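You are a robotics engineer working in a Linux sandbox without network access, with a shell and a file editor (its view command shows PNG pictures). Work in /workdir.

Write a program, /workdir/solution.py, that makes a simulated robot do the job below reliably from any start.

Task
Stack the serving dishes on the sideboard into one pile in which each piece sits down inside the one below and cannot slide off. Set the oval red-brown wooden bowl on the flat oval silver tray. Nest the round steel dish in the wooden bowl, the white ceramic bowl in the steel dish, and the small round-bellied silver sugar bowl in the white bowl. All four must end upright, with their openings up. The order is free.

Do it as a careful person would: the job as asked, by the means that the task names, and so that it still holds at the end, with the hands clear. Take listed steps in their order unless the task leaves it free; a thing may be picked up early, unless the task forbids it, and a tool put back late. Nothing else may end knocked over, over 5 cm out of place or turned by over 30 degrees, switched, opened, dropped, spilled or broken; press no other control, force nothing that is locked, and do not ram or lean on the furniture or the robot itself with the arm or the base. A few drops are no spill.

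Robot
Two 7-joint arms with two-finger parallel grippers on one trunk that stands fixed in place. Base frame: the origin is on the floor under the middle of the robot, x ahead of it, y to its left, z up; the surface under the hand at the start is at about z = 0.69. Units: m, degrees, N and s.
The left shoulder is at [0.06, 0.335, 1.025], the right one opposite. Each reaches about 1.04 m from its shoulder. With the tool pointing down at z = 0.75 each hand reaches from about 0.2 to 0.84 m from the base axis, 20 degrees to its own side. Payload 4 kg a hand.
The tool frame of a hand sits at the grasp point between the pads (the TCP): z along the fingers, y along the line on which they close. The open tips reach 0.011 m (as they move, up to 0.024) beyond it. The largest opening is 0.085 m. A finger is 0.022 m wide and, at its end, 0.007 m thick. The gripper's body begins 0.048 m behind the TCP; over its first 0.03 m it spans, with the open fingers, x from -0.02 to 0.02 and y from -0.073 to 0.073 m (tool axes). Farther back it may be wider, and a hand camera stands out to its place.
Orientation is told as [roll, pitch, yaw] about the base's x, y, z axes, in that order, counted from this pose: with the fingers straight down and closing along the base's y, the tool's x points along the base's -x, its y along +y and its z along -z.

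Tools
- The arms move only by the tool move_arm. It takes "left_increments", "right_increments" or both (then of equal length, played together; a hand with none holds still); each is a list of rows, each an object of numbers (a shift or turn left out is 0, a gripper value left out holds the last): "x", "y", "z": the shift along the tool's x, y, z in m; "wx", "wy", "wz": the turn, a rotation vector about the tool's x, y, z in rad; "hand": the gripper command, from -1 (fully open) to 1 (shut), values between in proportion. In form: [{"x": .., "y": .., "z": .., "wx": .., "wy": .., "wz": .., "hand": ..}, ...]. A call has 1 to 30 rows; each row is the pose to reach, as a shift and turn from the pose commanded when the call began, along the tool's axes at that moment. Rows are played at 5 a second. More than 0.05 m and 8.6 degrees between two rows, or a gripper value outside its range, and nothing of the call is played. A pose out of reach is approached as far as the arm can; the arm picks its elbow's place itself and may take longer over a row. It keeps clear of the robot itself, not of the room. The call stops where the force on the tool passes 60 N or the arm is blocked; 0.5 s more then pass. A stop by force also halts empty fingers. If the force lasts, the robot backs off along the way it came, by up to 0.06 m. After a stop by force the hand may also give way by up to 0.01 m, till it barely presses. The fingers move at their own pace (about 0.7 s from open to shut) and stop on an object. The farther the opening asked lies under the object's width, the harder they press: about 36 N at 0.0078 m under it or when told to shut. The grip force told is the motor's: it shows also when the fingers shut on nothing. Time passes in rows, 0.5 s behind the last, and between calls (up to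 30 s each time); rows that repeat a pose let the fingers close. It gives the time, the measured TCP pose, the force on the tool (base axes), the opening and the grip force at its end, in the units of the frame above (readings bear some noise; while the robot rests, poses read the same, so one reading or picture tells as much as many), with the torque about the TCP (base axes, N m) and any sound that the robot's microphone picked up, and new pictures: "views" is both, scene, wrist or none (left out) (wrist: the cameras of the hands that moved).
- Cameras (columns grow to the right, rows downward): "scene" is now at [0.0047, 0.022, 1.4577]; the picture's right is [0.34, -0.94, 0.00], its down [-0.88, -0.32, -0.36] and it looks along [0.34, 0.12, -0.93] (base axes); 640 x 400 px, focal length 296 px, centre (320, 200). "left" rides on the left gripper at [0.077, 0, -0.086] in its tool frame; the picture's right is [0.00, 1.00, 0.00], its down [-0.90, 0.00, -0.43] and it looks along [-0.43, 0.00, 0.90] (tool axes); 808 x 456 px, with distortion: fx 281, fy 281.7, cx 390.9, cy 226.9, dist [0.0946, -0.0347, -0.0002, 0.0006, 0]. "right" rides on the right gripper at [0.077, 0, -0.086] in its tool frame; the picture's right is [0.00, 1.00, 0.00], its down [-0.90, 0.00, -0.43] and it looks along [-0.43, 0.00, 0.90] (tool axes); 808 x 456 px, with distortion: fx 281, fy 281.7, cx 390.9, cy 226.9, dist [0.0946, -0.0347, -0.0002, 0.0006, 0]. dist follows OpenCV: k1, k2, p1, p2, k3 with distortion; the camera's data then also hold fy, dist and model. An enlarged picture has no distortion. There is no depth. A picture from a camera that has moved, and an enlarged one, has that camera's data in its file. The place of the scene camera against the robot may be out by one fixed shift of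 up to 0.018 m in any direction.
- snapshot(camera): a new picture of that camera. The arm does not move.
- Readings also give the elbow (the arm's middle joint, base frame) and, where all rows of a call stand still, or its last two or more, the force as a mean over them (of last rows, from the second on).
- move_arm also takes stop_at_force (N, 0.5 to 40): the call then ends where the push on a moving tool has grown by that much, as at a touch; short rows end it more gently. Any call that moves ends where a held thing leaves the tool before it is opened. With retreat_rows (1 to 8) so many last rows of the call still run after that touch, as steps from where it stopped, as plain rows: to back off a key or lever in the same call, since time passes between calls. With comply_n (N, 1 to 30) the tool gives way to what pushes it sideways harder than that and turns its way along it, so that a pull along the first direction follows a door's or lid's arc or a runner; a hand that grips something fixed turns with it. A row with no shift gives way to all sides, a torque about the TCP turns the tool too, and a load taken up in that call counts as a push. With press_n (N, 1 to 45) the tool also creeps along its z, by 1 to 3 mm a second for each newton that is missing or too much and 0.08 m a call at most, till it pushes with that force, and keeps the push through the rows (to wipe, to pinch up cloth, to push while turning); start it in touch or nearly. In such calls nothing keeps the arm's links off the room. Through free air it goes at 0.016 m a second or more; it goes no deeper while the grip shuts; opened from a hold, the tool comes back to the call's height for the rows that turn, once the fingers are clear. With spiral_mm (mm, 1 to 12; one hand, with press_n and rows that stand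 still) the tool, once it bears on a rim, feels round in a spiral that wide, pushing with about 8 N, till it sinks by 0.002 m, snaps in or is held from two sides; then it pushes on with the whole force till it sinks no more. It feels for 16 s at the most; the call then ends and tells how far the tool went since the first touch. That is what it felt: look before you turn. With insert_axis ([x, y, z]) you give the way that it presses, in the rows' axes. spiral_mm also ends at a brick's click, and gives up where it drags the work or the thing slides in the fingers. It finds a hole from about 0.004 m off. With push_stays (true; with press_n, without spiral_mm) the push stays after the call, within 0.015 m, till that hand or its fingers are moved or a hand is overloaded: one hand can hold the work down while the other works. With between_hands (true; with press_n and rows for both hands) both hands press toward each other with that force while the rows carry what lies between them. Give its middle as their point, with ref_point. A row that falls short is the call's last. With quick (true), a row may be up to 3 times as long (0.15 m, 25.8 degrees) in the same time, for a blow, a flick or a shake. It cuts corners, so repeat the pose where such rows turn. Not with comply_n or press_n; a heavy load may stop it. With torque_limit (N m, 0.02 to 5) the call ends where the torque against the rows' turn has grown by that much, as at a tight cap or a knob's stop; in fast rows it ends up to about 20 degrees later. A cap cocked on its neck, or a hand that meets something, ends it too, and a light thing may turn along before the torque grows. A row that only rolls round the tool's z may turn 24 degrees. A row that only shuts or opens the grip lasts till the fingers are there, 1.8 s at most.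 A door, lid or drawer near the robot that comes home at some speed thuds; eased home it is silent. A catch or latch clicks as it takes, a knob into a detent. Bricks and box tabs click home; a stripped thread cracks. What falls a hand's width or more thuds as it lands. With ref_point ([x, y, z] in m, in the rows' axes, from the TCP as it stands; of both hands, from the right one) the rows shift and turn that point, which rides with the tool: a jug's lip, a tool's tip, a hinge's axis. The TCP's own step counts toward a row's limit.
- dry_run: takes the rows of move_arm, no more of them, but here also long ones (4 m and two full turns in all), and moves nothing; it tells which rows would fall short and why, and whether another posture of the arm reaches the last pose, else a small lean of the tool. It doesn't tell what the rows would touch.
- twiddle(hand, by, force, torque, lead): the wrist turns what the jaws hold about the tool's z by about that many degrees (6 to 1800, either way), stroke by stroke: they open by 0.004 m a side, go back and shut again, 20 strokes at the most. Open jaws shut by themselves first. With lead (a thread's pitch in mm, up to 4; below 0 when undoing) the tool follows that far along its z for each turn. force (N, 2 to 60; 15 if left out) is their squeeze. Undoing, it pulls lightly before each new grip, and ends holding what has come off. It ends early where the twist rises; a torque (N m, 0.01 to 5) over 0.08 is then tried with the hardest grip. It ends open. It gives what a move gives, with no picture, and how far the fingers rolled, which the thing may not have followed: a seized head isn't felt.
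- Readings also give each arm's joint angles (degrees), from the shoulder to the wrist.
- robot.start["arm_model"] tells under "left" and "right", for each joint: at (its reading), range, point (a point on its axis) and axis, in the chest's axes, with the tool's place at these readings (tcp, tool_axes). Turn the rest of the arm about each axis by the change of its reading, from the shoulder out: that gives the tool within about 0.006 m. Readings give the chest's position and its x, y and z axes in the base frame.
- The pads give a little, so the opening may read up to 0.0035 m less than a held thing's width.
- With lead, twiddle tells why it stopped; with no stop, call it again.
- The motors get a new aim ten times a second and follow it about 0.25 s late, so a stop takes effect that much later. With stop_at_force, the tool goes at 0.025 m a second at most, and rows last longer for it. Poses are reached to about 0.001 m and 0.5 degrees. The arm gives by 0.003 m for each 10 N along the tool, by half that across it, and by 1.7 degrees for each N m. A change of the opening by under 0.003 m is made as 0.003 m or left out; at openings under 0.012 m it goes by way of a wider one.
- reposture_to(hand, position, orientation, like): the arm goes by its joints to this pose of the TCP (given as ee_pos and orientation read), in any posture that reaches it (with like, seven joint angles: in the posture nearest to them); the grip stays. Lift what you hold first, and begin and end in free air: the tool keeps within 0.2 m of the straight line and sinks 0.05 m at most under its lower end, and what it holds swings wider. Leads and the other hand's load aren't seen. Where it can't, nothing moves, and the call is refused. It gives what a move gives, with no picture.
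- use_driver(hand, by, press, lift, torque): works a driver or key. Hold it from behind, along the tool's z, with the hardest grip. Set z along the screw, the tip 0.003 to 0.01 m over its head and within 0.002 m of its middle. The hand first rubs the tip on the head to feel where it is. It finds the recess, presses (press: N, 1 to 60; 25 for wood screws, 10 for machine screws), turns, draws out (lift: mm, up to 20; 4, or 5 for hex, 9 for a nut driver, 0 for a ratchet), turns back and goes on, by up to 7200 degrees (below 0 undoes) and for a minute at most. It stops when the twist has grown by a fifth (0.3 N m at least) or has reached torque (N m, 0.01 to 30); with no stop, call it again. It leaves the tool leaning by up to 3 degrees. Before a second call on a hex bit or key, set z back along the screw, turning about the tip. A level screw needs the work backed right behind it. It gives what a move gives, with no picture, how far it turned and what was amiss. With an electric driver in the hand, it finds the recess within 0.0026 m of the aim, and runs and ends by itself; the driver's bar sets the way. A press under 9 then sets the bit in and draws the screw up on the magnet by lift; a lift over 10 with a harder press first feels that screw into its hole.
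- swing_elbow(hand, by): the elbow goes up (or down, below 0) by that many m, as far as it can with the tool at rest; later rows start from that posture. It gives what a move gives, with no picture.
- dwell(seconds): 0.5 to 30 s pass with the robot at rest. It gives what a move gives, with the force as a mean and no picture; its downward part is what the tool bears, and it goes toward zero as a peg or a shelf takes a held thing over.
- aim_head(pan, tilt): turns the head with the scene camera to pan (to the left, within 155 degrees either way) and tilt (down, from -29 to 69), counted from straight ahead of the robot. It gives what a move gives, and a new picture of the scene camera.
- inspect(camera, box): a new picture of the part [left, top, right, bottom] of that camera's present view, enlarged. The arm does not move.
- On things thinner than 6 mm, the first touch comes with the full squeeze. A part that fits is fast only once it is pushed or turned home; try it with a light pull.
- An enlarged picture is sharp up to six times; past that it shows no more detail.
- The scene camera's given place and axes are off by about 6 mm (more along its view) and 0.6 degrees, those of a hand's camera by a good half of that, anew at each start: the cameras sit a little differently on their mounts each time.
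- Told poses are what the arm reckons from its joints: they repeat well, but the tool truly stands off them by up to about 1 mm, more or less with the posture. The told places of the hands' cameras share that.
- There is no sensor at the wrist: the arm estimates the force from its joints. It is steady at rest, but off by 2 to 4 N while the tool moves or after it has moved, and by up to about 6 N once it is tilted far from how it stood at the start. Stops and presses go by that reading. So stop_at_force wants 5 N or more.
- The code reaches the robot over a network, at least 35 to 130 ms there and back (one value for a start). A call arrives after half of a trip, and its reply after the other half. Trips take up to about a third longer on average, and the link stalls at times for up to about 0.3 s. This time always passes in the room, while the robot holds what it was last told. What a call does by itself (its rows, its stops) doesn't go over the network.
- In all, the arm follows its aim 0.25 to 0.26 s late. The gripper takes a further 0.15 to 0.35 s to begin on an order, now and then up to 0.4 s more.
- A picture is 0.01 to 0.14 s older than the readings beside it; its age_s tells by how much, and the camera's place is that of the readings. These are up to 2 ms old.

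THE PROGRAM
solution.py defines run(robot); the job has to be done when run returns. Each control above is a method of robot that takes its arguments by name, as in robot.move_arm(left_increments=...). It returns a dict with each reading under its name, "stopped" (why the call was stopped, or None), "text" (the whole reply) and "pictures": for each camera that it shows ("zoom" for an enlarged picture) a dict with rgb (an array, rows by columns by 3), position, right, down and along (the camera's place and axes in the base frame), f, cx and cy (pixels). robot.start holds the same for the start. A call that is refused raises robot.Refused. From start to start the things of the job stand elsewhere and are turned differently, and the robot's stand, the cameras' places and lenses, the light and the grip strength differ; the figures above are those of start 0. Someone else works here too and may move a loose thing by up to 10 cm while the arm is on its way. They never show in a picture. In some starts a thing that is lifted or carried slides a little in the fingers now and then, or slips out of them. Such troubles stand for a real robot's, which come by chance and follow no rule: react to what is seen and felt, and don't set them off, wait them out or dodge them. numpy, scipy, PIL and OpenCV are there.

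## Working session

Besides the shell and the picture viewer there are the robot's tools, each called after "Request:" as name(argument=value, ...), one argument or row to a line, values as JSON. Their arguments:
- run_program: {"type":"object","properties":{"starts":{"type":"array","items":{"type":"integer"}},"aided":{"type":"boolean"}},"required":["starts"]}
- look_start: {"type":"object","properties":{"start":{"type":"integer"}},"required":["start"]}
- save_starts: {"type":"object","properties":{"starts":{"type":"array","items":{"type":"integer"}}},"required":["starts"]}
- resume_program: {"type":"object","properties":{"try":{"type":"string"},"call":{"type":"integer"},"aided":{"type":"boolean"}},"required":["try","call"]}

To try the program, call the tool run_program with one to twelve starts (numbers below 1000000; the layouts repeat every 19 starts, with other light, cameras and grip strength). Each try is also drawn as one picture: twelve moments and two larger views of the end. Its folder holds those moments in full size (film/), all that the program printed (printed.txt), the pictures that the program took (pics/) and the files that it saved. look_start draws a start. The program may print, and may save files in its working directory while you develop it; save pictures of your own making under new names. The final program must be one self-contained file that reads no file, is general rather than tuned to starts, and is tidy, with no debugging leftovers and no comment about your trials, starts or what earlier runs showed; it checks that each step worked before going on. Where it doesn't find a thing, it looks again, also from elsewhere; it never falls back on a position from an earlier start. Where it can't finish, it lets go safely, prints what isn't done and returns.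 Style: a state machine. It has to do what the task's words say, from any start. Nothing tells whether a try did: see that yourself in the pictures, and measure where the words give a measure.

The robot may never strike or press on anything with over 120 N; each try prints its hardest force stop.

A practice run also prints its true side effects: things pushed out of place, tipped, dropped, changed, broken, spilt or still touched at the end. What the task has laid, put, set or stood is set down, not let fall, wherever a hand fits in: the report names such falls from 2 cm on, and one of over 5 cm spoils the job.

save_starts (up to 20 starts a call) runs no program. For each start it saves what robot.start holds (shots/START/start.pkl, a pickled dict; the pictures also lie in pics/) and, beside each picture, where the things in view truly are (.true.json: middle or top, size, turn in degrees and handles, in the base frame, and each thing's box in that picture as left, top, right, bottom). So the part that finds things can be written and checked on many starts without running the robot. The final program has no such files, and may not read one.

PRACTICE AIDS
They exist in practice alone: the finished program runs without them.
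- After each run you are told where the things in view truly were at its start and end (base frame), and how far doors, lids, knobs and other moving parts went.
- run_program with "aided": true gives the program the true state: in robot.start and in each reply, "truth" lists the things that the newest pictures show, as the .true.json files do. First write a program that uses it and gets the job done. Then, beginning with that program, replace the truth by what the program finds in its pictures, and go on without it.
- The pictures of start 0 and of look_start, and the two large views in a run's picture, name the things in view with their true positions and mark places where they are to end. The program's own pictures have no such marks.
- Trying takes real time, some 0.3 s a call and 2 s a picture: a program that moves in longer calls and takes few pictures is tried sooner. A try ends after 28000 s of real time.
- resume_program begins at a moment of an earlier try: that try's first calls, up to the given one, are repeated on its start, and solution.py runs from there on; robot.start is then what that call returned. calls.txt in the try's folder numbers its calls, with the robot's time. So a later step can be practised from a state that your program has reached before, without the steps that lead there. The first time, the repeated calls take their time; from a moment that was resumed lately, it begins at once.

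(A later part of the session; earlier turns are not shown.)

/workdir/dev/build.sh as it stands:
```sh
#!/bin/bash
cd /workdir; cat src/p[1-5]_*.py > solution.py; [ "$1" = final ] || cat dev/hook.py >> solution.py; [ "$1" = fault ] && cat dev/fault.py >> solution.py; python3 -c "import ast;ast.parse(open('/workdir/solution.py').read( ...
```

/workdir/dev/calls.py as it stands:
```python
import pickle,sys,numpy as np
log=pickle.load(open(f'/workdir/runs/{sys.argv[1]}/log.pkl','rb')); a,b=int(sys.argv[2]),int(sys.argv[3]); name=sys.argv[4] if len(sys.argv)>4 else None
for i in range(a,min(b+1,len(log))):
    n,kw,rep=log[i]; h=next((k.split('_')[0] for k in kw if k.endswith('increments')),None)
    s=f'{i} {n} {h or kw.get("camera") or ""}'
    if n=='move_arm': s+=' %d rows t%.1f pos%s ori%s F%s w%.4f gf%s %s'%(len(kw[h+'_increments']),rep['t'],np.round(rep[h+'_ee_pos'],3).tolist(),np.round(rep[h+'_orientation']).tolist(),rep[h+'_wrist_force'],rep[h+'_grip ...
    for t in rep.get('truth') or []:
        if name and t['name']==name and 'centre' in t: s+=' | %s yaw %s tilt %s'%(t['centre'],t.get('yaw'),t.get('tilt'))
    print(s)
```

Request:
resume_program(
  try="032_start96",
  call=139,
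  aided=true,
)

```text
start 96: the program ran to its end; ended at 403 s after 46 calls; force stops 0; side effects: none; picture: runs/038_start96/film.png
truly, at the start (base frame, m): wooden bowl middle [0.394, -0.149, 0.719], turned -98.0 degrees; silver tray middle [0.381, 0.176, 0.695], turned -92.0 degrees; steel parts dish middle [0.384, -0.452, 0.711], turned 4.0 degrees; wooden bowl top [0.394, -0.149, 0.698], turned -98.0 degrees; water bowl middle [0.591, -0.52, 0.719], turned -52.0 degrees; parts dish top [0.384, -0.452, 0.704], turned 4.0 degrees; silver sugar bowl middle [0.313, 0.469, 0.729], turned 76.0 degrees; water bowl top [0.591, -0.52, 0.695], turned -52.0 degrees; top left small parts cabinet drawer middle [0.559, -0.675, 0.938], slid to 0.0 (shut 0.0, open 0.125); sealed napkin carton middle [0.538, 0.085, 0.764], turned -87.0 degrees; moth sticker middle [0.315, -0.005, 0.691], its own corners [[0.31, 0.041, 0.69], [0.27, -0.017, 0.69], [0.319, -0.051, 0.69], [0.359, 0.006, 0.69]], 100% lying open; second left small parts cabinet drawer middle [0.559, -0.675, 0.865], slid to 0.0 (shut 0.0, open 0.125); napkin stand middle [0.538, 0.09, 0.767], turned -87.0 degrees; top second small parts cabinet drawer middle [0.559, -0.772, 0.938], slid to 0.0 (shut 0.0, open 0.125); candle lantern middle [0.6, -0.147, 0.792], turned -86.0 degrees; pillar candle middle [0.6, -0.147, 0.751], turned -90.0 degrees
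truly, at the end (base frame, m): wooden bowl middle [0.378, 0.181, 0.722], turned -91.0 degrees; silver tray middle [0.381, 0.176, 0.695], turned -92.0 degrees; steel parts dish middle [0.378, 0.176, 0.738], turned 1.0 degrees; wooden bowl top [0.378, 0.181, 0.701], turned -91.0 degrees; water bowl middle [0.378, 0.182, 0.764], turned -11.0 degrees; parts dish top [0.378, 0.175, 0.732], turned 1.0 degrees; silver sugar bowl middle [0.378, 0.186, 0.778], turned 78.0 degrees; water bowl top [0.378, 0.181, 0.74], turned -11.0 degrees; loudspeaker middle [0.549, 0.364, 0.825], turned -93.0 degrees; speaker volume knob middle [0.455, 0.399, 0.736], turned to 0.0 degrees (shut 0.0, open 270.0); pepper shaker middle [0.552, -0.331, 0.734], turned -90.0 degrees; salt shaker middle [0.564, -0.281, 0.734], turned -90.0 degrees
truly, parts that move: top left small parts cabinet drawer slides from 0 (shut) to 125 (open) mm: 0 at the start, 0 to 0 on the way, 0 at the end; second left small parts cabinet drawer slides from 0 (shut) to 125 (open) mm: 0 at the start, 0 to 0 on the way, 0 at the end; top second small parts cabinet drawer slides from 0 (shut) to 125 (open) mm: 0 at the start, 0 to 0 on the way, 0 at the end; speaker volume knob turns from 0 (shut) to 270 (open) degrees: 0 at the start, 0 to 0 on the way, 0 at the end; window end sideboard door turns from 0 (shut) to 100 (open) degrees: 0 at the start, 0 to 0 on the way, 0 at the end
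The sugar bowl needs a new grip.
The pile is complete.
```

```bash
cd /workdir; R=$(ls runs | tail -1); echo $R; cut -c1-220 runs/$R/trace.txt | head -20; python dev/calls.py $R 0 9 | cut -c1-200
```

```text
038_start96
  2 311s CARRY  HELD 0.29,0.43,0.44,1.03/1.0 e1,3,0 t33/38 y1 lean-15 pitch12 deep5 | >>> The sugar bowl needs a new grip.
  4 317s TURN_UPRIGHT w0.0050 Fz-3
  5 321s SET_DOWN w0.0050 Fz0
 17 343s SURVEY sugar 1.68/2.9 e1,1,-1 y1 | white 1.48/2.6 e0,0,-4 t0/1 | steel  e0,4,0 t0/5 | wood c0.86 c0.74 e1,-2,-3 y0 | tray c1.27 c1.29 e1,0,1
 20 351s CHOOSE left sugar->white side 131->135 yaw 41->45
 25 363s REACH  1.93/0.9 e3,1,-1 y1 | 1.66/0.8 e2,2,-1 y1
 27 366s GRIP   w0.0097 Fz-4
 30 372s CARRY  HELD 0.81,0.84,0.87,0.83/1.1 e1,-2,-3 t3/0 y-3 lean13 pitch0 deep20 | white 1.54/1.0 e0,5,-4 t0/1
 32 372s CARRY  HELD 1.13,1.17,1.01,0.94/1.0 e1,2,2 t1/3 y-2 lean14 pitch1 deep23 | white 1.46/1.3 e1,1,-4 t0/1
 33 378s LOWER  !!@33  row 24 (left hand): the force on the tool changed by as much as  | w0.0097 Fz-2
 46 403s SURVEY sugar 1.29/3.9 e1,4,-3 t0/2 y3 | white c1.28 c1.26 e0,-1,-4 t0/2 | steel  e0,5,0 t0/7 | wood c0.86 c0.80 e1,-2,-3 y0 | tray c1.16 c1.14 e1,0,1
 46 403s CHOOSE >>> The pile is complete.
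0 start 
1 snapshot left
2 snapshot right
3 dry_run left
4 move_arm left 21 rows t316.9 pos[0.346, 0.407, 0.834] ori[-15.0, 12.0, 103.0] F[-0.2, -0.6, -2.6] w0.0050 gf35.9 
5 move_arm left 16 rows t320.8 pos[0.348, 0.408, 0.786] ori[-15.0, 12.0, 103.0] F[-0.2, 0.4, 0.4] w0.0050 gf36.1 
6 move_arm left 3 rows t322.8 pos[0.347, 0.408, 0.785] ori[-15.0, 12.0, 103.0] F[0.2, -0.5, -0.2] w0.0101 gf0.2 
7 move_arm left 3 rows t324.7 pos[0.347, 0.408, 0.785] ori[-15.0, 12.0, 103.0] F[0.3, -0.4, 0.0] w0.0220 gf0.2 
8 move_arm left 9 rows t328.8 pos[0.322, 0.417, 0.86] ori[-15.0, 12.0, 103.0] F[0.9, 1.2, -1.1] w0.0220 gf0.1 
9 snapshot left
```

```bash
cd /workdir && cp -r src src_039 && dev/build.sh final && cp solution.py final_039.py && (python -m pyflakes solution.py 2>&1 | head); awk 'length>120' solution.py; grep -n -i "truth\|pickle\|open(\|debug\|trial\|start [0-9]" solution.py; tail -5 solution.py
```

```text
1333 solution.py
python3.13: No module named pyflakes
        return State.END


def run(robot):
    Job(robot).run()
```

Request:
run_program(
  starts=[114,115,116,117,118,119,120,121],
)

```text
start 114: the program ran to its end; ended at 337 s after 155 calls; force stops 0; side effects: none; picture: runs/039_start114/film.png
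truly, at the start (base frame, m): wooden bowl middle [0.444, 0.001, 0.719], turned -98.0 degrees; silver tray middle [0.431, 0.326, 0.695], turned -92.0 degrees; steel parts dish middle [0.375, -0.277, 0.711], turned -81.0 degrees; wooden bowl top [0.444, 0.001, 0.698], turned -98.0 degrees; water bowl middle [0.622, -0.306, 0.719], turned 88.0 degrees; parts dish top [0.375, -0.277, 0.704], turned -81.0 degrees; silver sugar bowl middle [0.415, 0.549, 0.729], turned -150.0 degrees; water bowl top [0.622, -0.306, 0.695], turned 88.0 degrees; top left small parts cabinet drawer middle [0.609, -0.525, 0.938], slid to 0.0 (shut 0.0, open 0.125); sealed napkin carton middle [0.588, 0.235, 0.764], turned -87.0 degrees; second left small parts cabinet drawer middle [0.609, -0.525, 0.865], slid to 0.0 (shut 0.0, open 0.125); pepper shaker middle [0.602, -0.181, 0.734], turned -90.0 degrees; moth sticker middle [0.365, 0.145, 0.691], its own corners [[0.36, 0.191, 0.69], [0.32, 0.133, 0.69], [0.369, 0.099, 0.69], [0.409, 0.156, 0.69]], 100% lying open; napkin stand middle [0.588, 0.24, 0.767], turned -87.0 degrees; salt shaker middle [0.614, -0.131, 0.734], turned -90.0 degrees; third left small parts cabinet drawer middle [0.609, -0.525, 0.792], slid to 0.0 (shut 0.0, open 0.125)
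truly, at the end (base frame, m): wooden bowl middle [0.431, 0.325, 0.722], turned -94.0 degrees; silver tray middle [0.431, 0.326, 0.695], turned -92.0 degrees; steel parts dish middle [0.431, 0.324, 0.738], turned -82.0 degrees; wooden bowl top [0.431, 0.325, 0.701], turned -94.0 degrees; water bowl middle [0.431, 0.324, 0.764], turned 140.0 degrees; parts dish top [0.431, 0.324, 0.731], turned -82.0 degrees; silver sugar bowl middle [0.422, 0.332, 0.779], turned -153.0 degrees; water bowl top [0.431, 0.324, 0.74], turned 140.0 degrees; top left small parts cabinet drawer middle [0.609, -0.525, 0.938], slid to 0.0 (shut 0.0, open 0.125); moth sticker middle [0.365, 0.145, 0.691], its own corners [[0.36, 0.191, 0.69], [0.32, 0.133, 0.69], [0.369, 0.099, 0.69], [0.409, 0.156, 0.69]], 100% lying open; sealed napkin carton middle [0.588, 0.235, 0.764], turned -87.0 degrees; second left small parts cabinet drawer middle [0.609, -0.525, 0.865], slid to 0.0 (shut 0.0, open 0.125); loudspeaker middle [0.599, 0.514, 0.825], turned -93.0 degrees
truly, parts that move: top left small parts cabinet drawer slides from 0 (shut) to 125 (open) mm: 0 at the start, 0 to 0 on the way, 0 at the end; second left small parts cabinet drawer slides from 0 (shut) to 125 (open) mm: 0 at the start, 0 to 0 on the way, 0 at the end; third left small parts cabinet drawer slides from 0 (shut) to 125 (open) mm: 0 at the start, 0 to 0 on the way, 0 at the end; top second small parts cabinet drawer slides from 0 (shut) to 125 (open) mm: 0 at the start, 0 to 0 on the way, 0 at the end; speaker volume knob turns from 0 (shut) to 270 (open) degrees: 0 at the start, 0 to 0 on the way, 0 at the end; second second small parts cabinet drawer slides from 0 (shut) to 125 (open) mm: 0 at the start, 0 to 0 on the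 way, 0 at the end; top third small parts cabinet drawer slides from 0 (shut) to 125 (open) mm: 0 at the start, 0 to 0 on the way, 0 at the end; second third small parts cabinet drawer slides from 0 (shut) to 125 (open) mm: 0 at the start, 0 to 0 on the way, 0 at the end
The pile is complete.

start 115: the program ran to its end; ended at 350 s after 159 calls; force stops 0; side effects: none; picture: runs/039_start115/film.png
truly, at the start (base frame, m): wooden bowl middle [0.394, -0.149, 0.719], turned -98.0 degrees; silver tray middle [0.381, 0.176, 0.695], turned -92.0 degrees; steel parts dish middle [0.384, -0.452, 0.711], turned 4.0 degrees; wooden bowl top [0.394, -0.149, 0.698], turned -98.0 degrees; water bowl middle [0.591, -0.52, 0.719], turned -52.0 degrees; parts dish top [0.384, -0.452, 0.704], turned 4.0 degrees; silver sugar bowl middle [0.313, 0.469, 0.729], turned 76.0 degrees; water bowl top [0.591, -0.52, 0.695], turned -52.0 degrees; top left small parts cabinet drawer middle [0.559, -0.675, 0.938], slid to 0.0 (shut 0.0, open 0.125); second left small parts cabinet drawer middle [0.559, -0.675, 0.865], slid to 0.0 (shut 0.0, open 0.125); sealed napkin carton middle [0.538, 0.085, 0.764], turned -87.0 degrees; moth sticker middle [0.315, -0.005, 0.691], its own corners [[0.31, 0.041, 0.69], [0.27, -0.017, 0.69], [0.319, -0.051, 0.69], [0.359, 0.006, 0.69]], 100% lying open; top second small parts cabinet drawer middle [0.559, -0.772, 0.938], slid to 0.0 (shut 0.0, open 0.125); pepper shaker middle [0.552, -0.331, 0.734], turned -90.0 degrees; napkin stand middle [0.538, 0.09, 0.767], turned -87.0 degrees; third left small parts cabinet drawer middle [0.559, -0.675, 0.792], slid to 0.0 (shut 0.0, open 0.125)
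truly, at the end (base frame, m): wooden bowl middle [0.381, 0.176, 0.722], turned -91.0 degrees; silver tray middle [0.381, 0.176, 0.695], turned -92.0 degrees; steel parts dish middle [0.381, 0.174, 0.738], turned -2.0 degrees; water bowl middle [0.381, 0.174, 0.761], turned 100.0 degrees; parts dish top [0.381, 0.174, 0.731], turned -2.0 degrees; silver sugar bowl middle [0.381, 0.18, 0.775], turned 75.0 degrees; water bowl top [0.381, 0.174, 0.736], turned 100.0 degrees; loudspeaker middle [0.549, 0.364, 0.825], turned -93.0 degrees; speaker volume knob middle [0.455, 0.399, 0.736], turned to 0.0 degrees (shut 0.0, open 270.0); pepper shaker middle [0.552, -0.331, 0.734], turned -90.0 degrees; salt shaker middle [0.564, -0.281, 0.734], turned -90.0 degrees
truly, parts that move: top left small parts cabinet drawer slides from 0 (shut) to 125 (open) mm: 0 at the start, 0 to 0 on the way, 0 at the end; second left small parts cabinet drawer slides from 0 (shut) to 125 (open) mm: 0 at the start, 0 to 0 on the way, 0 at the end; top second small parts cabinet drawer slides from 0 (shut) to 125 (open) mm: 0 at the start, 0 to 0 on the way, 0 at the end; third left small parts cabinet drawer slides from 0 (shut) to 125 (open) mm: 0 at the start, 0 to 0 on the way, 0 at the end; speaker volume knob turns from 0 (shut) to 270 (open) degrees: 0 at the start, 0 to 0 on the way, 0 at the end; second second small parts cabinet drawer slides from 0 (shut) to 125 (open) mm: 0 at the start, 0 to 0 on the way, 0 at the end; top third small parts cabinet drawer slides from 0 (shut) to 125 (open) mm: 0 at the start, 0 to 0 on the way, 0 at the end; top sideboard drawer slides from 0 (shut) to 300 (open) mm: 0 at the start, 0 to 0 on the way, 0 at the end
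The pile is complete.

start 116: the program ran to its end; ended at 478 s after 220 calls; force stops 0; side effects: none; picture: runs/039_start116/film.png
truly, at the start (base frame, m): wooden bowl middle [0.334, -0.183, 0.719], turned -88.0 degrees; silver tray middle [0.364, 0.237, 0.695], turned -85.0 degrees; steel parts dish middle [0.358, -0.51, 0.711], turned -58.0 degrees; wooden bowl top [0.334, -0.183, 0.698], turned -88.0 degrees; water bowl middle [0.606, -0.483, 0.719], turned -140.0 degrees; parts dish top [0.358, -0.51, 0.704], turned -58.0 degrees; silver sugar bowl middle [0.365, 0.482, 0.729], turned 11.0 degrees; water bowl top [0.606, -0.483, 0.695], turned -140.0 degrees; top left small parts cabinet drawer middle [0.559, -0.675, 0.938], slid to 0.0 (shut 0.0, open 0.125); second left small parts cabinet drawer middle [0.559, -0.675, 0.865], slid to 0.0 (shut 0.0, open 0.125); top second small parts cabinet drawer middle [0.559, -0.772, 0.938], slid to 0.0 (shut 0.0, open 0.125); third left small parts cabinet drawer middle [0.559, -0.675, 0.792], slid to 0.0 (shut 0.0, open 0.125); second second small parts cabinet drawer middle [0.559, -0.772, 0.865], slid to 0.0 (shut 0.0, open 0.125); third second small parts cabinet drawer middle [0.559, -0.772, 0.792], slid to 0.0 (shut 0.0, open 0.125); bottom left small parts cabinet drawer middle [0.559, -0.675, 0.719], slid to 0.0 (shut 0.0, open 0.125); sealed napkin carton middle [0.538, 0.085, 0.764], turned -87.0 degrees
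truly, at the end (base frame, m): wooden bowl middle [0.364, 0.236, 0.722], turned 97.0 degrees; silver tray middle [0.364, 0.237, 0.695], turned -85.0 degrees; steel parts dish middle [0.364, 0.235, 0.738], turned -43.0 degrees; wooden bowl top [0.364, 0.236, 0.701], turned 97.0 degrees; water bowl middle [0.364, 0.234, 0.763], turned -74.0 degrees; parts dish top [0.364, 0.236, 0.731], turned -43.0 degrees; silver sugar bowl middle [0.366, 0.235, 0.777], turned 27.0 degrees; water bowl top [0.365, 0.235, 0.738], turned -74.0 degrees; loudspeaker middle [0.549, 0.364, 0.825], turned -93.0 degrees; speaker volume knob middle [0.455, 0.399, 0.736], turned to 0.0 degrees (shut 0.0, open 270.0); pepper shaker middle [0.552, -0.331, 0.734], turned -90.0 degrees; salt shaker middle [0.564, -0.281, 0.734], turned -90.0 degrees
truly, parts that move: top left small parts cabinet drawer slides from 0 (shut) to 125 (open) mm: 0 at the start, 0 to 0 on the way, 0 at the end; second left small parts cabinet drawer slides from 0 (shut) to 125 (open) mm: 0 at the start, 0 to 0 on the way, 0 at the end; top second small parts cabinet drawer slides from 0 (shut) to 125 (open) mm: 0 at the start, 0 to 0 on the way, 0 at the end; third left small parts cabinet drawer slides from 0 (shut) to 125 (open) mm: 0 at the start, 0 to 0 on the way, 0 at the end; second second small parts cabinet drawer slides from 0 (shut) to 125 (open) mm: 0 at the start, 0 to 0 on the way, 0 at the end; third second small parts cabinet drawer slides from 0 (shut) to 125 (open) mm: 0 at the start, 0 to 0 on the way, 0 at the end; bottom left small parts cabinet drawer slides from 0 (shut) to 125 (open) mm: 0 at the start, 0 to 0 on the way, 0 at the end; speaker volume knob turns from 0 (shut) to 270 (open) degrees: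 0 at the start, 0 to 0 on the way, 0 at the end
The sugar bowl needs a new grip.
The sugar bowl needs a new grip.
The pile is complete.

start 117: the program ran to its end; ended at 341 s after 157 calls; force stops 0; side effects: none; picture: runs/039_start117/film.png
truly, at the start (base frame, m): wooden bowl middle [0.394, -0.199, 0.719], turned -98.0 degrees; silver tray middle [0.381, 0.126, 0.695], turned -92.0 degrees; steel parts dish middle [0.342, -0.552, 0.711], turned -145.0 degrees; wooden bowl top [0.394, -0.199, 0.698], turned -98.0 degrees; water bowl middle [0.561, -0.587, 0.719], turned 105.0 degrees; parts dish top [0.342, -0.552, 0.704], turned -145.0 degrees; silver sugar bowl middle [0.36, 0.429, 0.729], turned 35.0 degrees; water bowl top [0.561, -0.587, 0.695], turned 105.0 degrees; top left small parts cabinet drawer middle [0.559, -0.724, 0.938], slid to 0.0 (shut 0.0, open 0.125); sealed napkin carton middle [0.537, 0.035, 0.764], turned -87.0 degrees; moth sticker middle [0.315, -0.055, 0.691], its own corners [[0.31, -0.009, 0.69], [0.27, -0.067, 0.69], [0.319, -0.101, 0.69], [0.359, -0.044, 0.69]], 100% lying open; second left small parts cabinet drawer middle [0.559, -0.724, 0.865], slid to 0.0 (shut 0.0, open 0.125); napkin stand middle [0.538, 0.04, 0.767], turned -87.0 degrees; top second small parts cabinet drawer middle [0.559, -0.821, 0.938], slid to 0.0 (shut 0.0, open 0.125); third left small parts cabinet drawer middle [0.559, -0.724, 0.792], slid to 0.0 (shut 0.0, open 0.125); candle lantern middle [0.6, -0.197, 0.792], turned -86.0 degrees
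truly, at the end (base frame, m): wooden bowl middle [0.382, 0.126, 0.722], turned -92.0 degrees; silver tray middle [0.381, 0.126, 0.695], turned -92.0 degrees; steel parts dish middle [0.382, 0.123, 0.736], turned -147.0 degrees; water bowl middle [0.382, 0.126, 0.761], turned 104.0 degrees; silver sugar bowl middle [0.386, 0.121, 0.775], turned 27.0 degrees; water bowl top [0.382, 0.125, 0.736], turned 104.0 degrees; loudspeaker middle [0.549, 0.314, 0.825], turned -93.0 degrees; speaker volume knob middle [0.455, 0.349, 0.736], turned to 0.0 degrees (shut 0.0, open 270.0); pepper shaker middle [0.552, -0.38, 0.734], turned -90.0 degrees; salt shaker middle [0.564, -0.331, 0.734], turned -90.0 degrees
truly, parts that move: top left small parts cabinet drawer slides from 0 (shut) to 125 (open) mm: 0 at the start, 0 to 0 on the way, 0 at the end; second left small parts cabinet drawer slides from 0 (shut) to 125 (open) mm: 0 at the start, 0 to 0 on the way, 0 at the end; top second small parts cabinet drawer slides from 0 (shut) to 125 (open) mm: 0 at the start, 0 to 0 on the way, 0 at the end; third left small parts cabinet drawer slides from 0 (shut) to 125 (open) mm: 0 at the start, 0 to 0 on the way, 0 at the end; second second small parts cabinet drawer slides from 0 (shut) to 125 (open) mm: 0 at the start, 0 to 0 on the way, 0 at the end; speaker volume knob turns from 0 (shut) to 270 (open) degrees: 0 at the start, 0 to 0 on the way, 0 at the end; third second small parts cabinet drawer slides from 0 (shut) to 125 (open) mm: 0 at the start, 0 to 0 on the way, 0 at the end; top sideboard drawer slides from 0 (shut) to 300 (open) mm: 0 at the start, 0 to 0 on the way, 0 at the end
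The pile is complete.

start 118: the program ran to its end; ended at 372 s after 162 calls; force stops 0; side effects: none; picture: runs/039_start118/film.png
truly, at the start (base frame, m): wooden bowl middle [0.394, -0.149, 0.719], turned -98.0 degrees; silver tray middle [0.381, 0.176, 0.695], turned -92.0 degrees; steel parts dish middle [0.375, -0.395, 0.711], turned 179.0 degrees; wooden bowl top [0.394, -0.149, 0.698], turned -98.0 degrees; water bowl middle [0.597, -0.481, 0.719], turned -22.0 degrees; parts dish top [0.375, -0.395, 0.704], turned 179.0 degrees; silver sugar bowl middle [0.325, 0.393, 0.729], turned 176.0 degrees; water bowl top [0.597, -0.481, 0.695], turned -22.0 degrees; top left small parts cabinet drawer middle [0.559, -0.675, 0.938], slid to 0.0 (shut 0.0, open 0.125); second left small parts cabinet drawer middle [0.559, -0.675, 0.865], slid to 0.0 (shut 0.0, open 0.125); top second small parts cabinet drawer middle [0.559, -0.772, 0.938], slid to 0.0 (shut 0.0, open 0.125); third left small parts cabinet drawer middle [0.559, -0.675, 0.792], slid to 0.0 (shut 0.0, open 0.125); second second small parts cabinet drawer middle [0.559, -0.772, 0.865], slid to 0.0 (shut 0.0, open 0.125); sealed napkin carton middle [0.538, 0.085, 0.764], turned -87.0 degrees; moth sticker middle [0.315, -0.005, 0.691], its own corners [[0.31, 0.041, 0.69], [0.27, -0.017, 0.69], [0.319, -0.051, 0.69], [0.359, 0.006, 0.69]], 100% lying open; third second small parts cabinet drawer middle [0.559, -0.772, 0.792], slid to 0.0 (shut 0.0, open 0.125)
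truly, at the end (base frame, m): wooden bowl middle [0.381, 0.18, 0.722], turned -87.0 degrees; silver tray middle [0.381, 0.176, 0.695], turned -92.0 degrees; steel parts dish middle [0.38, 0.183, 0.738], turned -178.0 degrees; wooden bowl top [0.381, 0.18, 0.701], turned -87.0 degrees; water bowl middle [0.38, 0.182, 0.765], turned 42.0 degrees; parts dish top [0.38, 0.183, 0.731], turned -178.0 degrees; silver sugar bowl middle [0.376, 0.181, 0.779], turned 178.0 degrees; water bowl top [0.38, 0.182, 0.74], turned 42.0 degrees; loudspeaker middle [0.549, 0.364, 0.825], turned -93.0 degrees; speaker volume knob middle [0.455, 0.399, 0.736], turned to 0.0 degrees (shut 0.0, open 270.0); pepper shaker middle [0.552, -0.331, 0.734], turned -90.0 degrees; salt shaker middle [0.564, -0.281, 0.734], turned -90.0 degrees
truly, parts that move: top left small parts cabinet drawer slides from 0 (shut) to 125 (open) mm: 0 at the start, 0 to 0 on the way, 0 at the end; second left small parts cabinet drawer slides from 0 (shut) to 125 (open) mm: 0 at the start, 0 to 0 on the way, 0 at the end; top second small parts cabinet drawer slides from 0 (shut) to 125 (open) mm: 0 at the start, 0 to 0 on the way, 0 at the end; third left small parts cabinet drawer slides from 0 (shut) to 125 (open) mm: 0 at the start, 0 to 0 on the way, 0 at the end; second second small parts cabinet drawer slides from 0 (shut) to 125 (open) mm: 0 at the start, 0 to 0 on the way, 0 at the end; third second small parts cabinet drawer slides from 0 (shut) to 125 (open) mm: 0 at the start, 0 to 0 on the way, 0 at the end; top third small parts cabinet drawer slides from 0 (shut) to 125 (open) mm: 0 at the start, 0 to 0 on the way, 0 at the end; speaker volume knob turns from 0 (shut) to 270 (open) degrees: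 0 at the start, 0 to 0 on the way, 0 at the end
The pile is complete.

start 119: the program ran to its end; ended at 416 s after 200 calls; force stops 0; side effects: none; picture: runs/039_start119/film.png
truly, at the start (base frame, m): wooden bowl middle [0.428, -0.177, 0.719], turned 90.0 degrees; silver tray middle [0.431, 0.126, 0.695], turned -92.0 degrees; steel parts dish middle [0.399, -0.48, 0.711], turned -126.0 degrees; wooden bowl top [0.428, -0.177, 0.698], turned 90.0 degrees; water bowl middle [0.61, -0.53, 0.719], turned -90.0 degrees; parts dish top [0.399, -0.48, 0.704], turned -126.0 degrees; silver sugar bowl middle [0.386, 0.374, 0.729], turned -95.0 degrees; water bowl top [0.61, -0.53, 0.695], turned -90.0 degrees; sealed napkin carton middle [0.587, 0.035, 0.764], turned -87.0 degrees; moth sticker middle [0.365, -0.055, 0.691], its own corners [[0.36, -0.009, 0.69], [0.32, -0.067, 0.69], [0.369, -0.101, 0.69], [0.409, -0.044, 0.69]], 100% lying open; top left small parts cabinet drawer middle [0.609, -0.725, 0.938], slid to 0.0 (shut 0.0, open 0.125); napkin stand middle [0.588, 0.04, 0.767], turned -87.0 degrees; second left small parts cabinet drawer middle [0.609, -0.725, 0.865], slid to 0.0 (shut 0.0, open 0.125); pepper shaker middle [0.602, -0.381, 0.734], turned -90.0 degrees; salt shaker middle [0.614, -0.331, 0.734], turned -90.0 degrees; third left small parts cabinet drawer middle [0.609, -0.725, 0.792], slid to 0.0 (shut 0.0, open 0.125)
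truly, at the end (base frame, m): wooden bowl middle [0.432, 0.128, 0.722], turned 89.0 degrees; silver tray middle [0.431, 0.126, 0.695], turned -92.0 degrees; steel parts dish middle [0.432, 0.127, 0.738], turned -107.0 degrees; water bowl middle [0.432, 0.128, 0.761], turned -81.0 degrees; parts dish top [0.432, 0.127, 0.731], turned -107.0 degrees; silver sugar bowl middle [0.43, 0.12, 0.775], turned -96.0 degrees; water bowl top [0.432, 0.127, 0.736], turned -81.0 degrees; loudspeaker middle [0.599, 0.314, 0.825], turned -93.0 degrees; speaker volume knob middle [0.505, 0.349, 0.736], turned to 0.0 degrees (shut 0.0, open 270.0)
truly, parts that move: top left small parts cabinet drawer slides from 0 (shut) to 125 (open) mm: 0 at the start, 0 to 0 on the way, 0 at the end; second left small parts cabinet drawer slides from 0 (shut) to 125 (open) mm: 0 at the start, 0 to 0 on the way, 0 at the end; third left small parts cabinet drawer slides from 0 (shut) to 125 (open) mm: 0 at the start, 0 to 0 on the way, 0 at the end; speaker volume knob turns from 0 (shut) to 270 (open) degrees: 0 at the start, 0 to 0 on the way, 0 at the end; top second small parts cabinet drawer slides from 0 (shut) to 125 (open) mm: 0 at the start, 0 to 0 on the way, 0 at the end; second second small parts cabinet drawer slides from 0 (shut) to 125 (open) mm: 0 at the start, 0 to 0 on the way, 0 at the end; top sideboard drawer slides from 0 (shut) to 300 (open) mm: 0 at the start, 0 to 0 on the way, 0 at the end; window end sideboard door turns from 0 (shut) to 100 (open) degrees: 0 at the start, 0 to 0 on the way, 0 at the end
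The wooden bowl doesn't sit right.
The steel dish isn't where it was.
The pile is complete.

start 120: the program ran to its end; ended at 405 s after 184 calls; force stops 0; side effects: none; picture: runs/039_start120/film.png
truly, at the start (base frame, m): wooden bowl middle [0.394, -0.099, 0.719], turned -98.0 degrees; silver tray middle [0.381, 0.226, 0.695], turned -92.0 degrees; steel parts dish middle [0.369, -0.598, 0.711], turned 71.0 degrees; wooden bowl top [0.394, -0.099, 0.698], turned -98.0 degrees; water bowl middle [0.589, -0.434, 0.719], turned -88.0 degrees; parts dish top [0.369, -0.598, 0.704], turned 71.0 degrees; silver sugar bowl middle [0.376, 0.455, 0.729], turned -108.0 degrees; water bowl top [0.589, -0.434, 0.695], turned -88.0 degrees; top left small parts cabinet drawer middle [0.559, -0.624, 0.938], slid to 0.0 (shut 0.0, open 0.125); second left small parts cabinet drawer middle [0.559, -0.624, 0.865], slid to 0.0 (shut 0.0, open 0.125); top second small parts cabinet drawer middle [0.559, -0.721, 0.938], slid to 0.0 (shut 0.0, open 0.125); second second small parts cabinet drawer middle [0.559, -0.721, 0.865], slid to 0.0 (shut 0.0, open 0.125); third left small parts cabinet drawer middle [0.559, -0.624, 0.792], slid to 0.0 (shut 0.0, open 0.125); third second small parts cabinet drawer middle [0.559, -0.721, 0.792], slid to 0.0 (shut 0.0, open 0.125); top third small parts cabinet drawer middle [0.559, -0.818, 0.938], slid to 0.0 (shut 0.0, open 0.125); bottom left small parts cabinet drawer middle [0.559, -0.624, 0.719], slid to 0.0 (shut 0.0, open 0.125)
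truly, at the end (base frame, m): wooden bowl middle [0.382, 0.226, 0.722], turned -92.0 degrees; silver tray middle [0.381, 0.226, 0.695], turned -92.0 degrees; steel parts dish middle [0.382, 0.225, 0.737], turned 84.0 degrees; wooden bowl top [0.382, 0.226, 0.701], turned -92.0 degrees; water bowl middle [0.382, 0.226, 0.759], turned -68.0 degrees; parts dish top [0.382, 0.225, 0.73], turned 84.0 degrees; silver sugar bowl middle [0.376, 0.222, 0.774], turned -102.0 degrees; water bowl top [0.382, 0.225, 0.735], turned -68.0 degrees; loudspeaker middle [0.549, 0.414, 0.825], turned -93.0 degrees; speaker volume knob middle [0.455, 0.449, 0.736], turned to 0.0 degrees (shut 0.0, open 270.0); sealed napkin carton middle [0.537, 0.135, 0.764], turned -87.0 degrees; pepper shaker middle [0.552, -0.28, 0.734], turned -90.0 degrees; top left small parts cabinet drawer middle [0.559, -0.624, 0.938], slid to 0.0 (shut 0.0, open 0.125); salt shaker middle [0.564, -0.231, 0.734], turned -90.0 degrees
truly, parts that move: top left small parts cabinet drawer slides from 0 (shut) to 125 (open) mm: 0 at the start, 0 to 0 on the way, 0 at the end; second left small parts cabinet drawer slides from 0 (shut) to 125 (open) mm: 0 at the start, 0 to 0 on the way, 0 at the end; top second small parts cabinet drawer slides from 0 (shut) to 125 (open) mm: 0 at the start, 0 to 0 on the way, 0 at the end; second second small parts cabinet drawer slides from 0 (shut) to 125 (open) mm: 0 at the start, 0 to 0 on the way, 0 at the end; third left small parts cabinet drawer slides from 0 (shut) to 125 (open) mm: 0 at the start, 0 to 0 on the way, 0 at the end; third second small parts cabinet drawer slides from 0 (shut) to 125 (open) mm: 0 at the start, 0 to 0 on the way, 0 at the end; top third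 small parts cabinet drawer slides from 0 (shut) to 125 (open) mm: 0 at the start, 0 to 0 on the way, 0 at the end; bottom left small parts cabinet drawer slides from 0 (shut) to 125 (open) mm: 0 at the start, 0 to 0 on the way, 0 at the end
The white bowl slipped out.
The pile is complete.

start 121: the program ran to its end; ended at 364 s after 158 calls; force stops 0; side effects: none; picture: runs/039_start121/film.png
truly, at the start (base frame, m): wooden bowl middle [0.314, -0.202, 0.719], turned 66.0 degrees; silver tray middle [0.331, 0.176, 0.695], turned -92.0 degrees; steel parts dish middle [0.32, -0.543, 0.711], turned 34.0 degrees; wooden bowl top [0.314, -0.202, 0.698], turned 66.0 degrees; water bowl middle [0.561, -0.543, 0.719], turned 78.0 degrees; parts dish top [0.32, -0.543, 0.704], turned 34.0 degrees; silver sugar bowl middle [0.349, 0.534, 0.729], turned -77.0 degrees; water bowl top [0.561, -0.543, 0.695], turned 78.0 degrees; top left small parts cabinet drawer middle [0.509, -0.675, 0.938], slid to 0.0 (shut 0.0, open 0.125); second left small parts cabinet drawer middle [0.509, -0.675, 0.865], slid to 0.0 (shut 0.0, open 0.125); top second small parts cabinet drawer middle [0.509, -0.772, 0.938], slid to 0.0 (shut 0.0, open 0.125); second second small parts cabinet drawer middle [0.509, -0.772, 0.865], slid to 0.0 (shut 0.0, open 0.125); third left small parts cabinet drawer middle [0.509, -0.675, 0.792], slid to 0.0 (shut 0.0, open 0.125); sealed napkin carton middle [0.488, 0.085, 0.764], turned -87.0 degrees; top third small parts cabinet drawer middle [0.509, -0.869, 0.938], slid to 0.0 (shut 0.0, open 0.125); napkin stand middle [0.488, 0.09, 0.767], turned -87.0 degrees
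truly, at the end (base frame, m): wooden bowl middle [0.331, 0.181, 0.722], turned 93.0 degrees; silver tray middle [0.331, 0.176, 0.695], turned -92.0 degrees; steel parts dish middle [0.331, 0.178, 0.737], turned -64.0 degrees; wooden bowl top [0.331, 0.181, 0.701], turned 93.0 degrees; water bowl middle [0.331, 0.176, 0.763], turned 75.0 degrees; parts dish top [0.331, 0.178, 0.73], turned -64.0 degrees; silver sugar bowl middle [0.333, 0.17, 0.777], turned -80.0 degrees; water bowl top [0.332, 0.175, 0.739], turned 75.0 degrees; loudspeaker middle [0.499, 0.364, 0.825], turned -93.0 degrees; speaker volume knob middle [0.405, 0.399, 0.736], turned to 0.0 degrees (shut 0.0, open 270.0); pepper shaker middle [0.502, -0.331, 0.734], turned -90.0 degrees; salt shaker middle [0.514, -0.281, 0.734], turned -90.0 degrees; sealed napkin carton middle [0.488, 0.085, 0.764], turned -87.0 degrees; candle lantern middle [0.55, -0.147, 0.792], turned -86.0 degrees; pillar candle middle [0.55, -0.147, 0.751], turned -90.0 degrees
truly, parts that move: top left small parts cabinet drawer slides from 0 (shut) to 125 (open) mm: 0 at the start, 0 to 0 on the way, 0 at the end; second left small parts cabinet drawer slides from 0 (shut) to 125 (open) mm: 0 at the start, 0 to 0 on the way, 0 at the end; top second small parts cabinet drawer slides from 0 (shut) to 125 (open) mm: 0 at the start, 0 to 0 on the way, 0 at the end; second second small parts cabinet drawer slides from 0 (shut) to 125 (open) mm: 0 at the start, 0 to 0 on the way, 0 at the end; third left small parts cabinet drawer slides from 0 (shut) to 125 (open) mm: 0 at the start, 0 to 0 on the way, 0 at the end; top third small parts cabinet drawer slides from 0 (shut) to 125 (open) mm: 0 at the start, 0 to 0 on the way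, 0 at the end; third second small parts cabinet drawer slides from 0 (shut) to 125 (open) mm: 0 at the start, 0 to 0 on the way, 0 at the end; speaker volume knob turns from 0 (shut) to 270 (open) degrees: 0 at the start, 0 to 0 on the way, 0 at the end
The pile is complete.
```

```bash
cd /workdir && cmp solution.py final_039.py && echo same && wc solution.py && ls runs | tail -12
```

```text
same
 1333  7659 64628 solution.py
035_start96
036_start96
037_start96
038_start96
039_start114
039_start115
039_start116
039_start117
039_start118
039_start119
039_start120
039_start121
```

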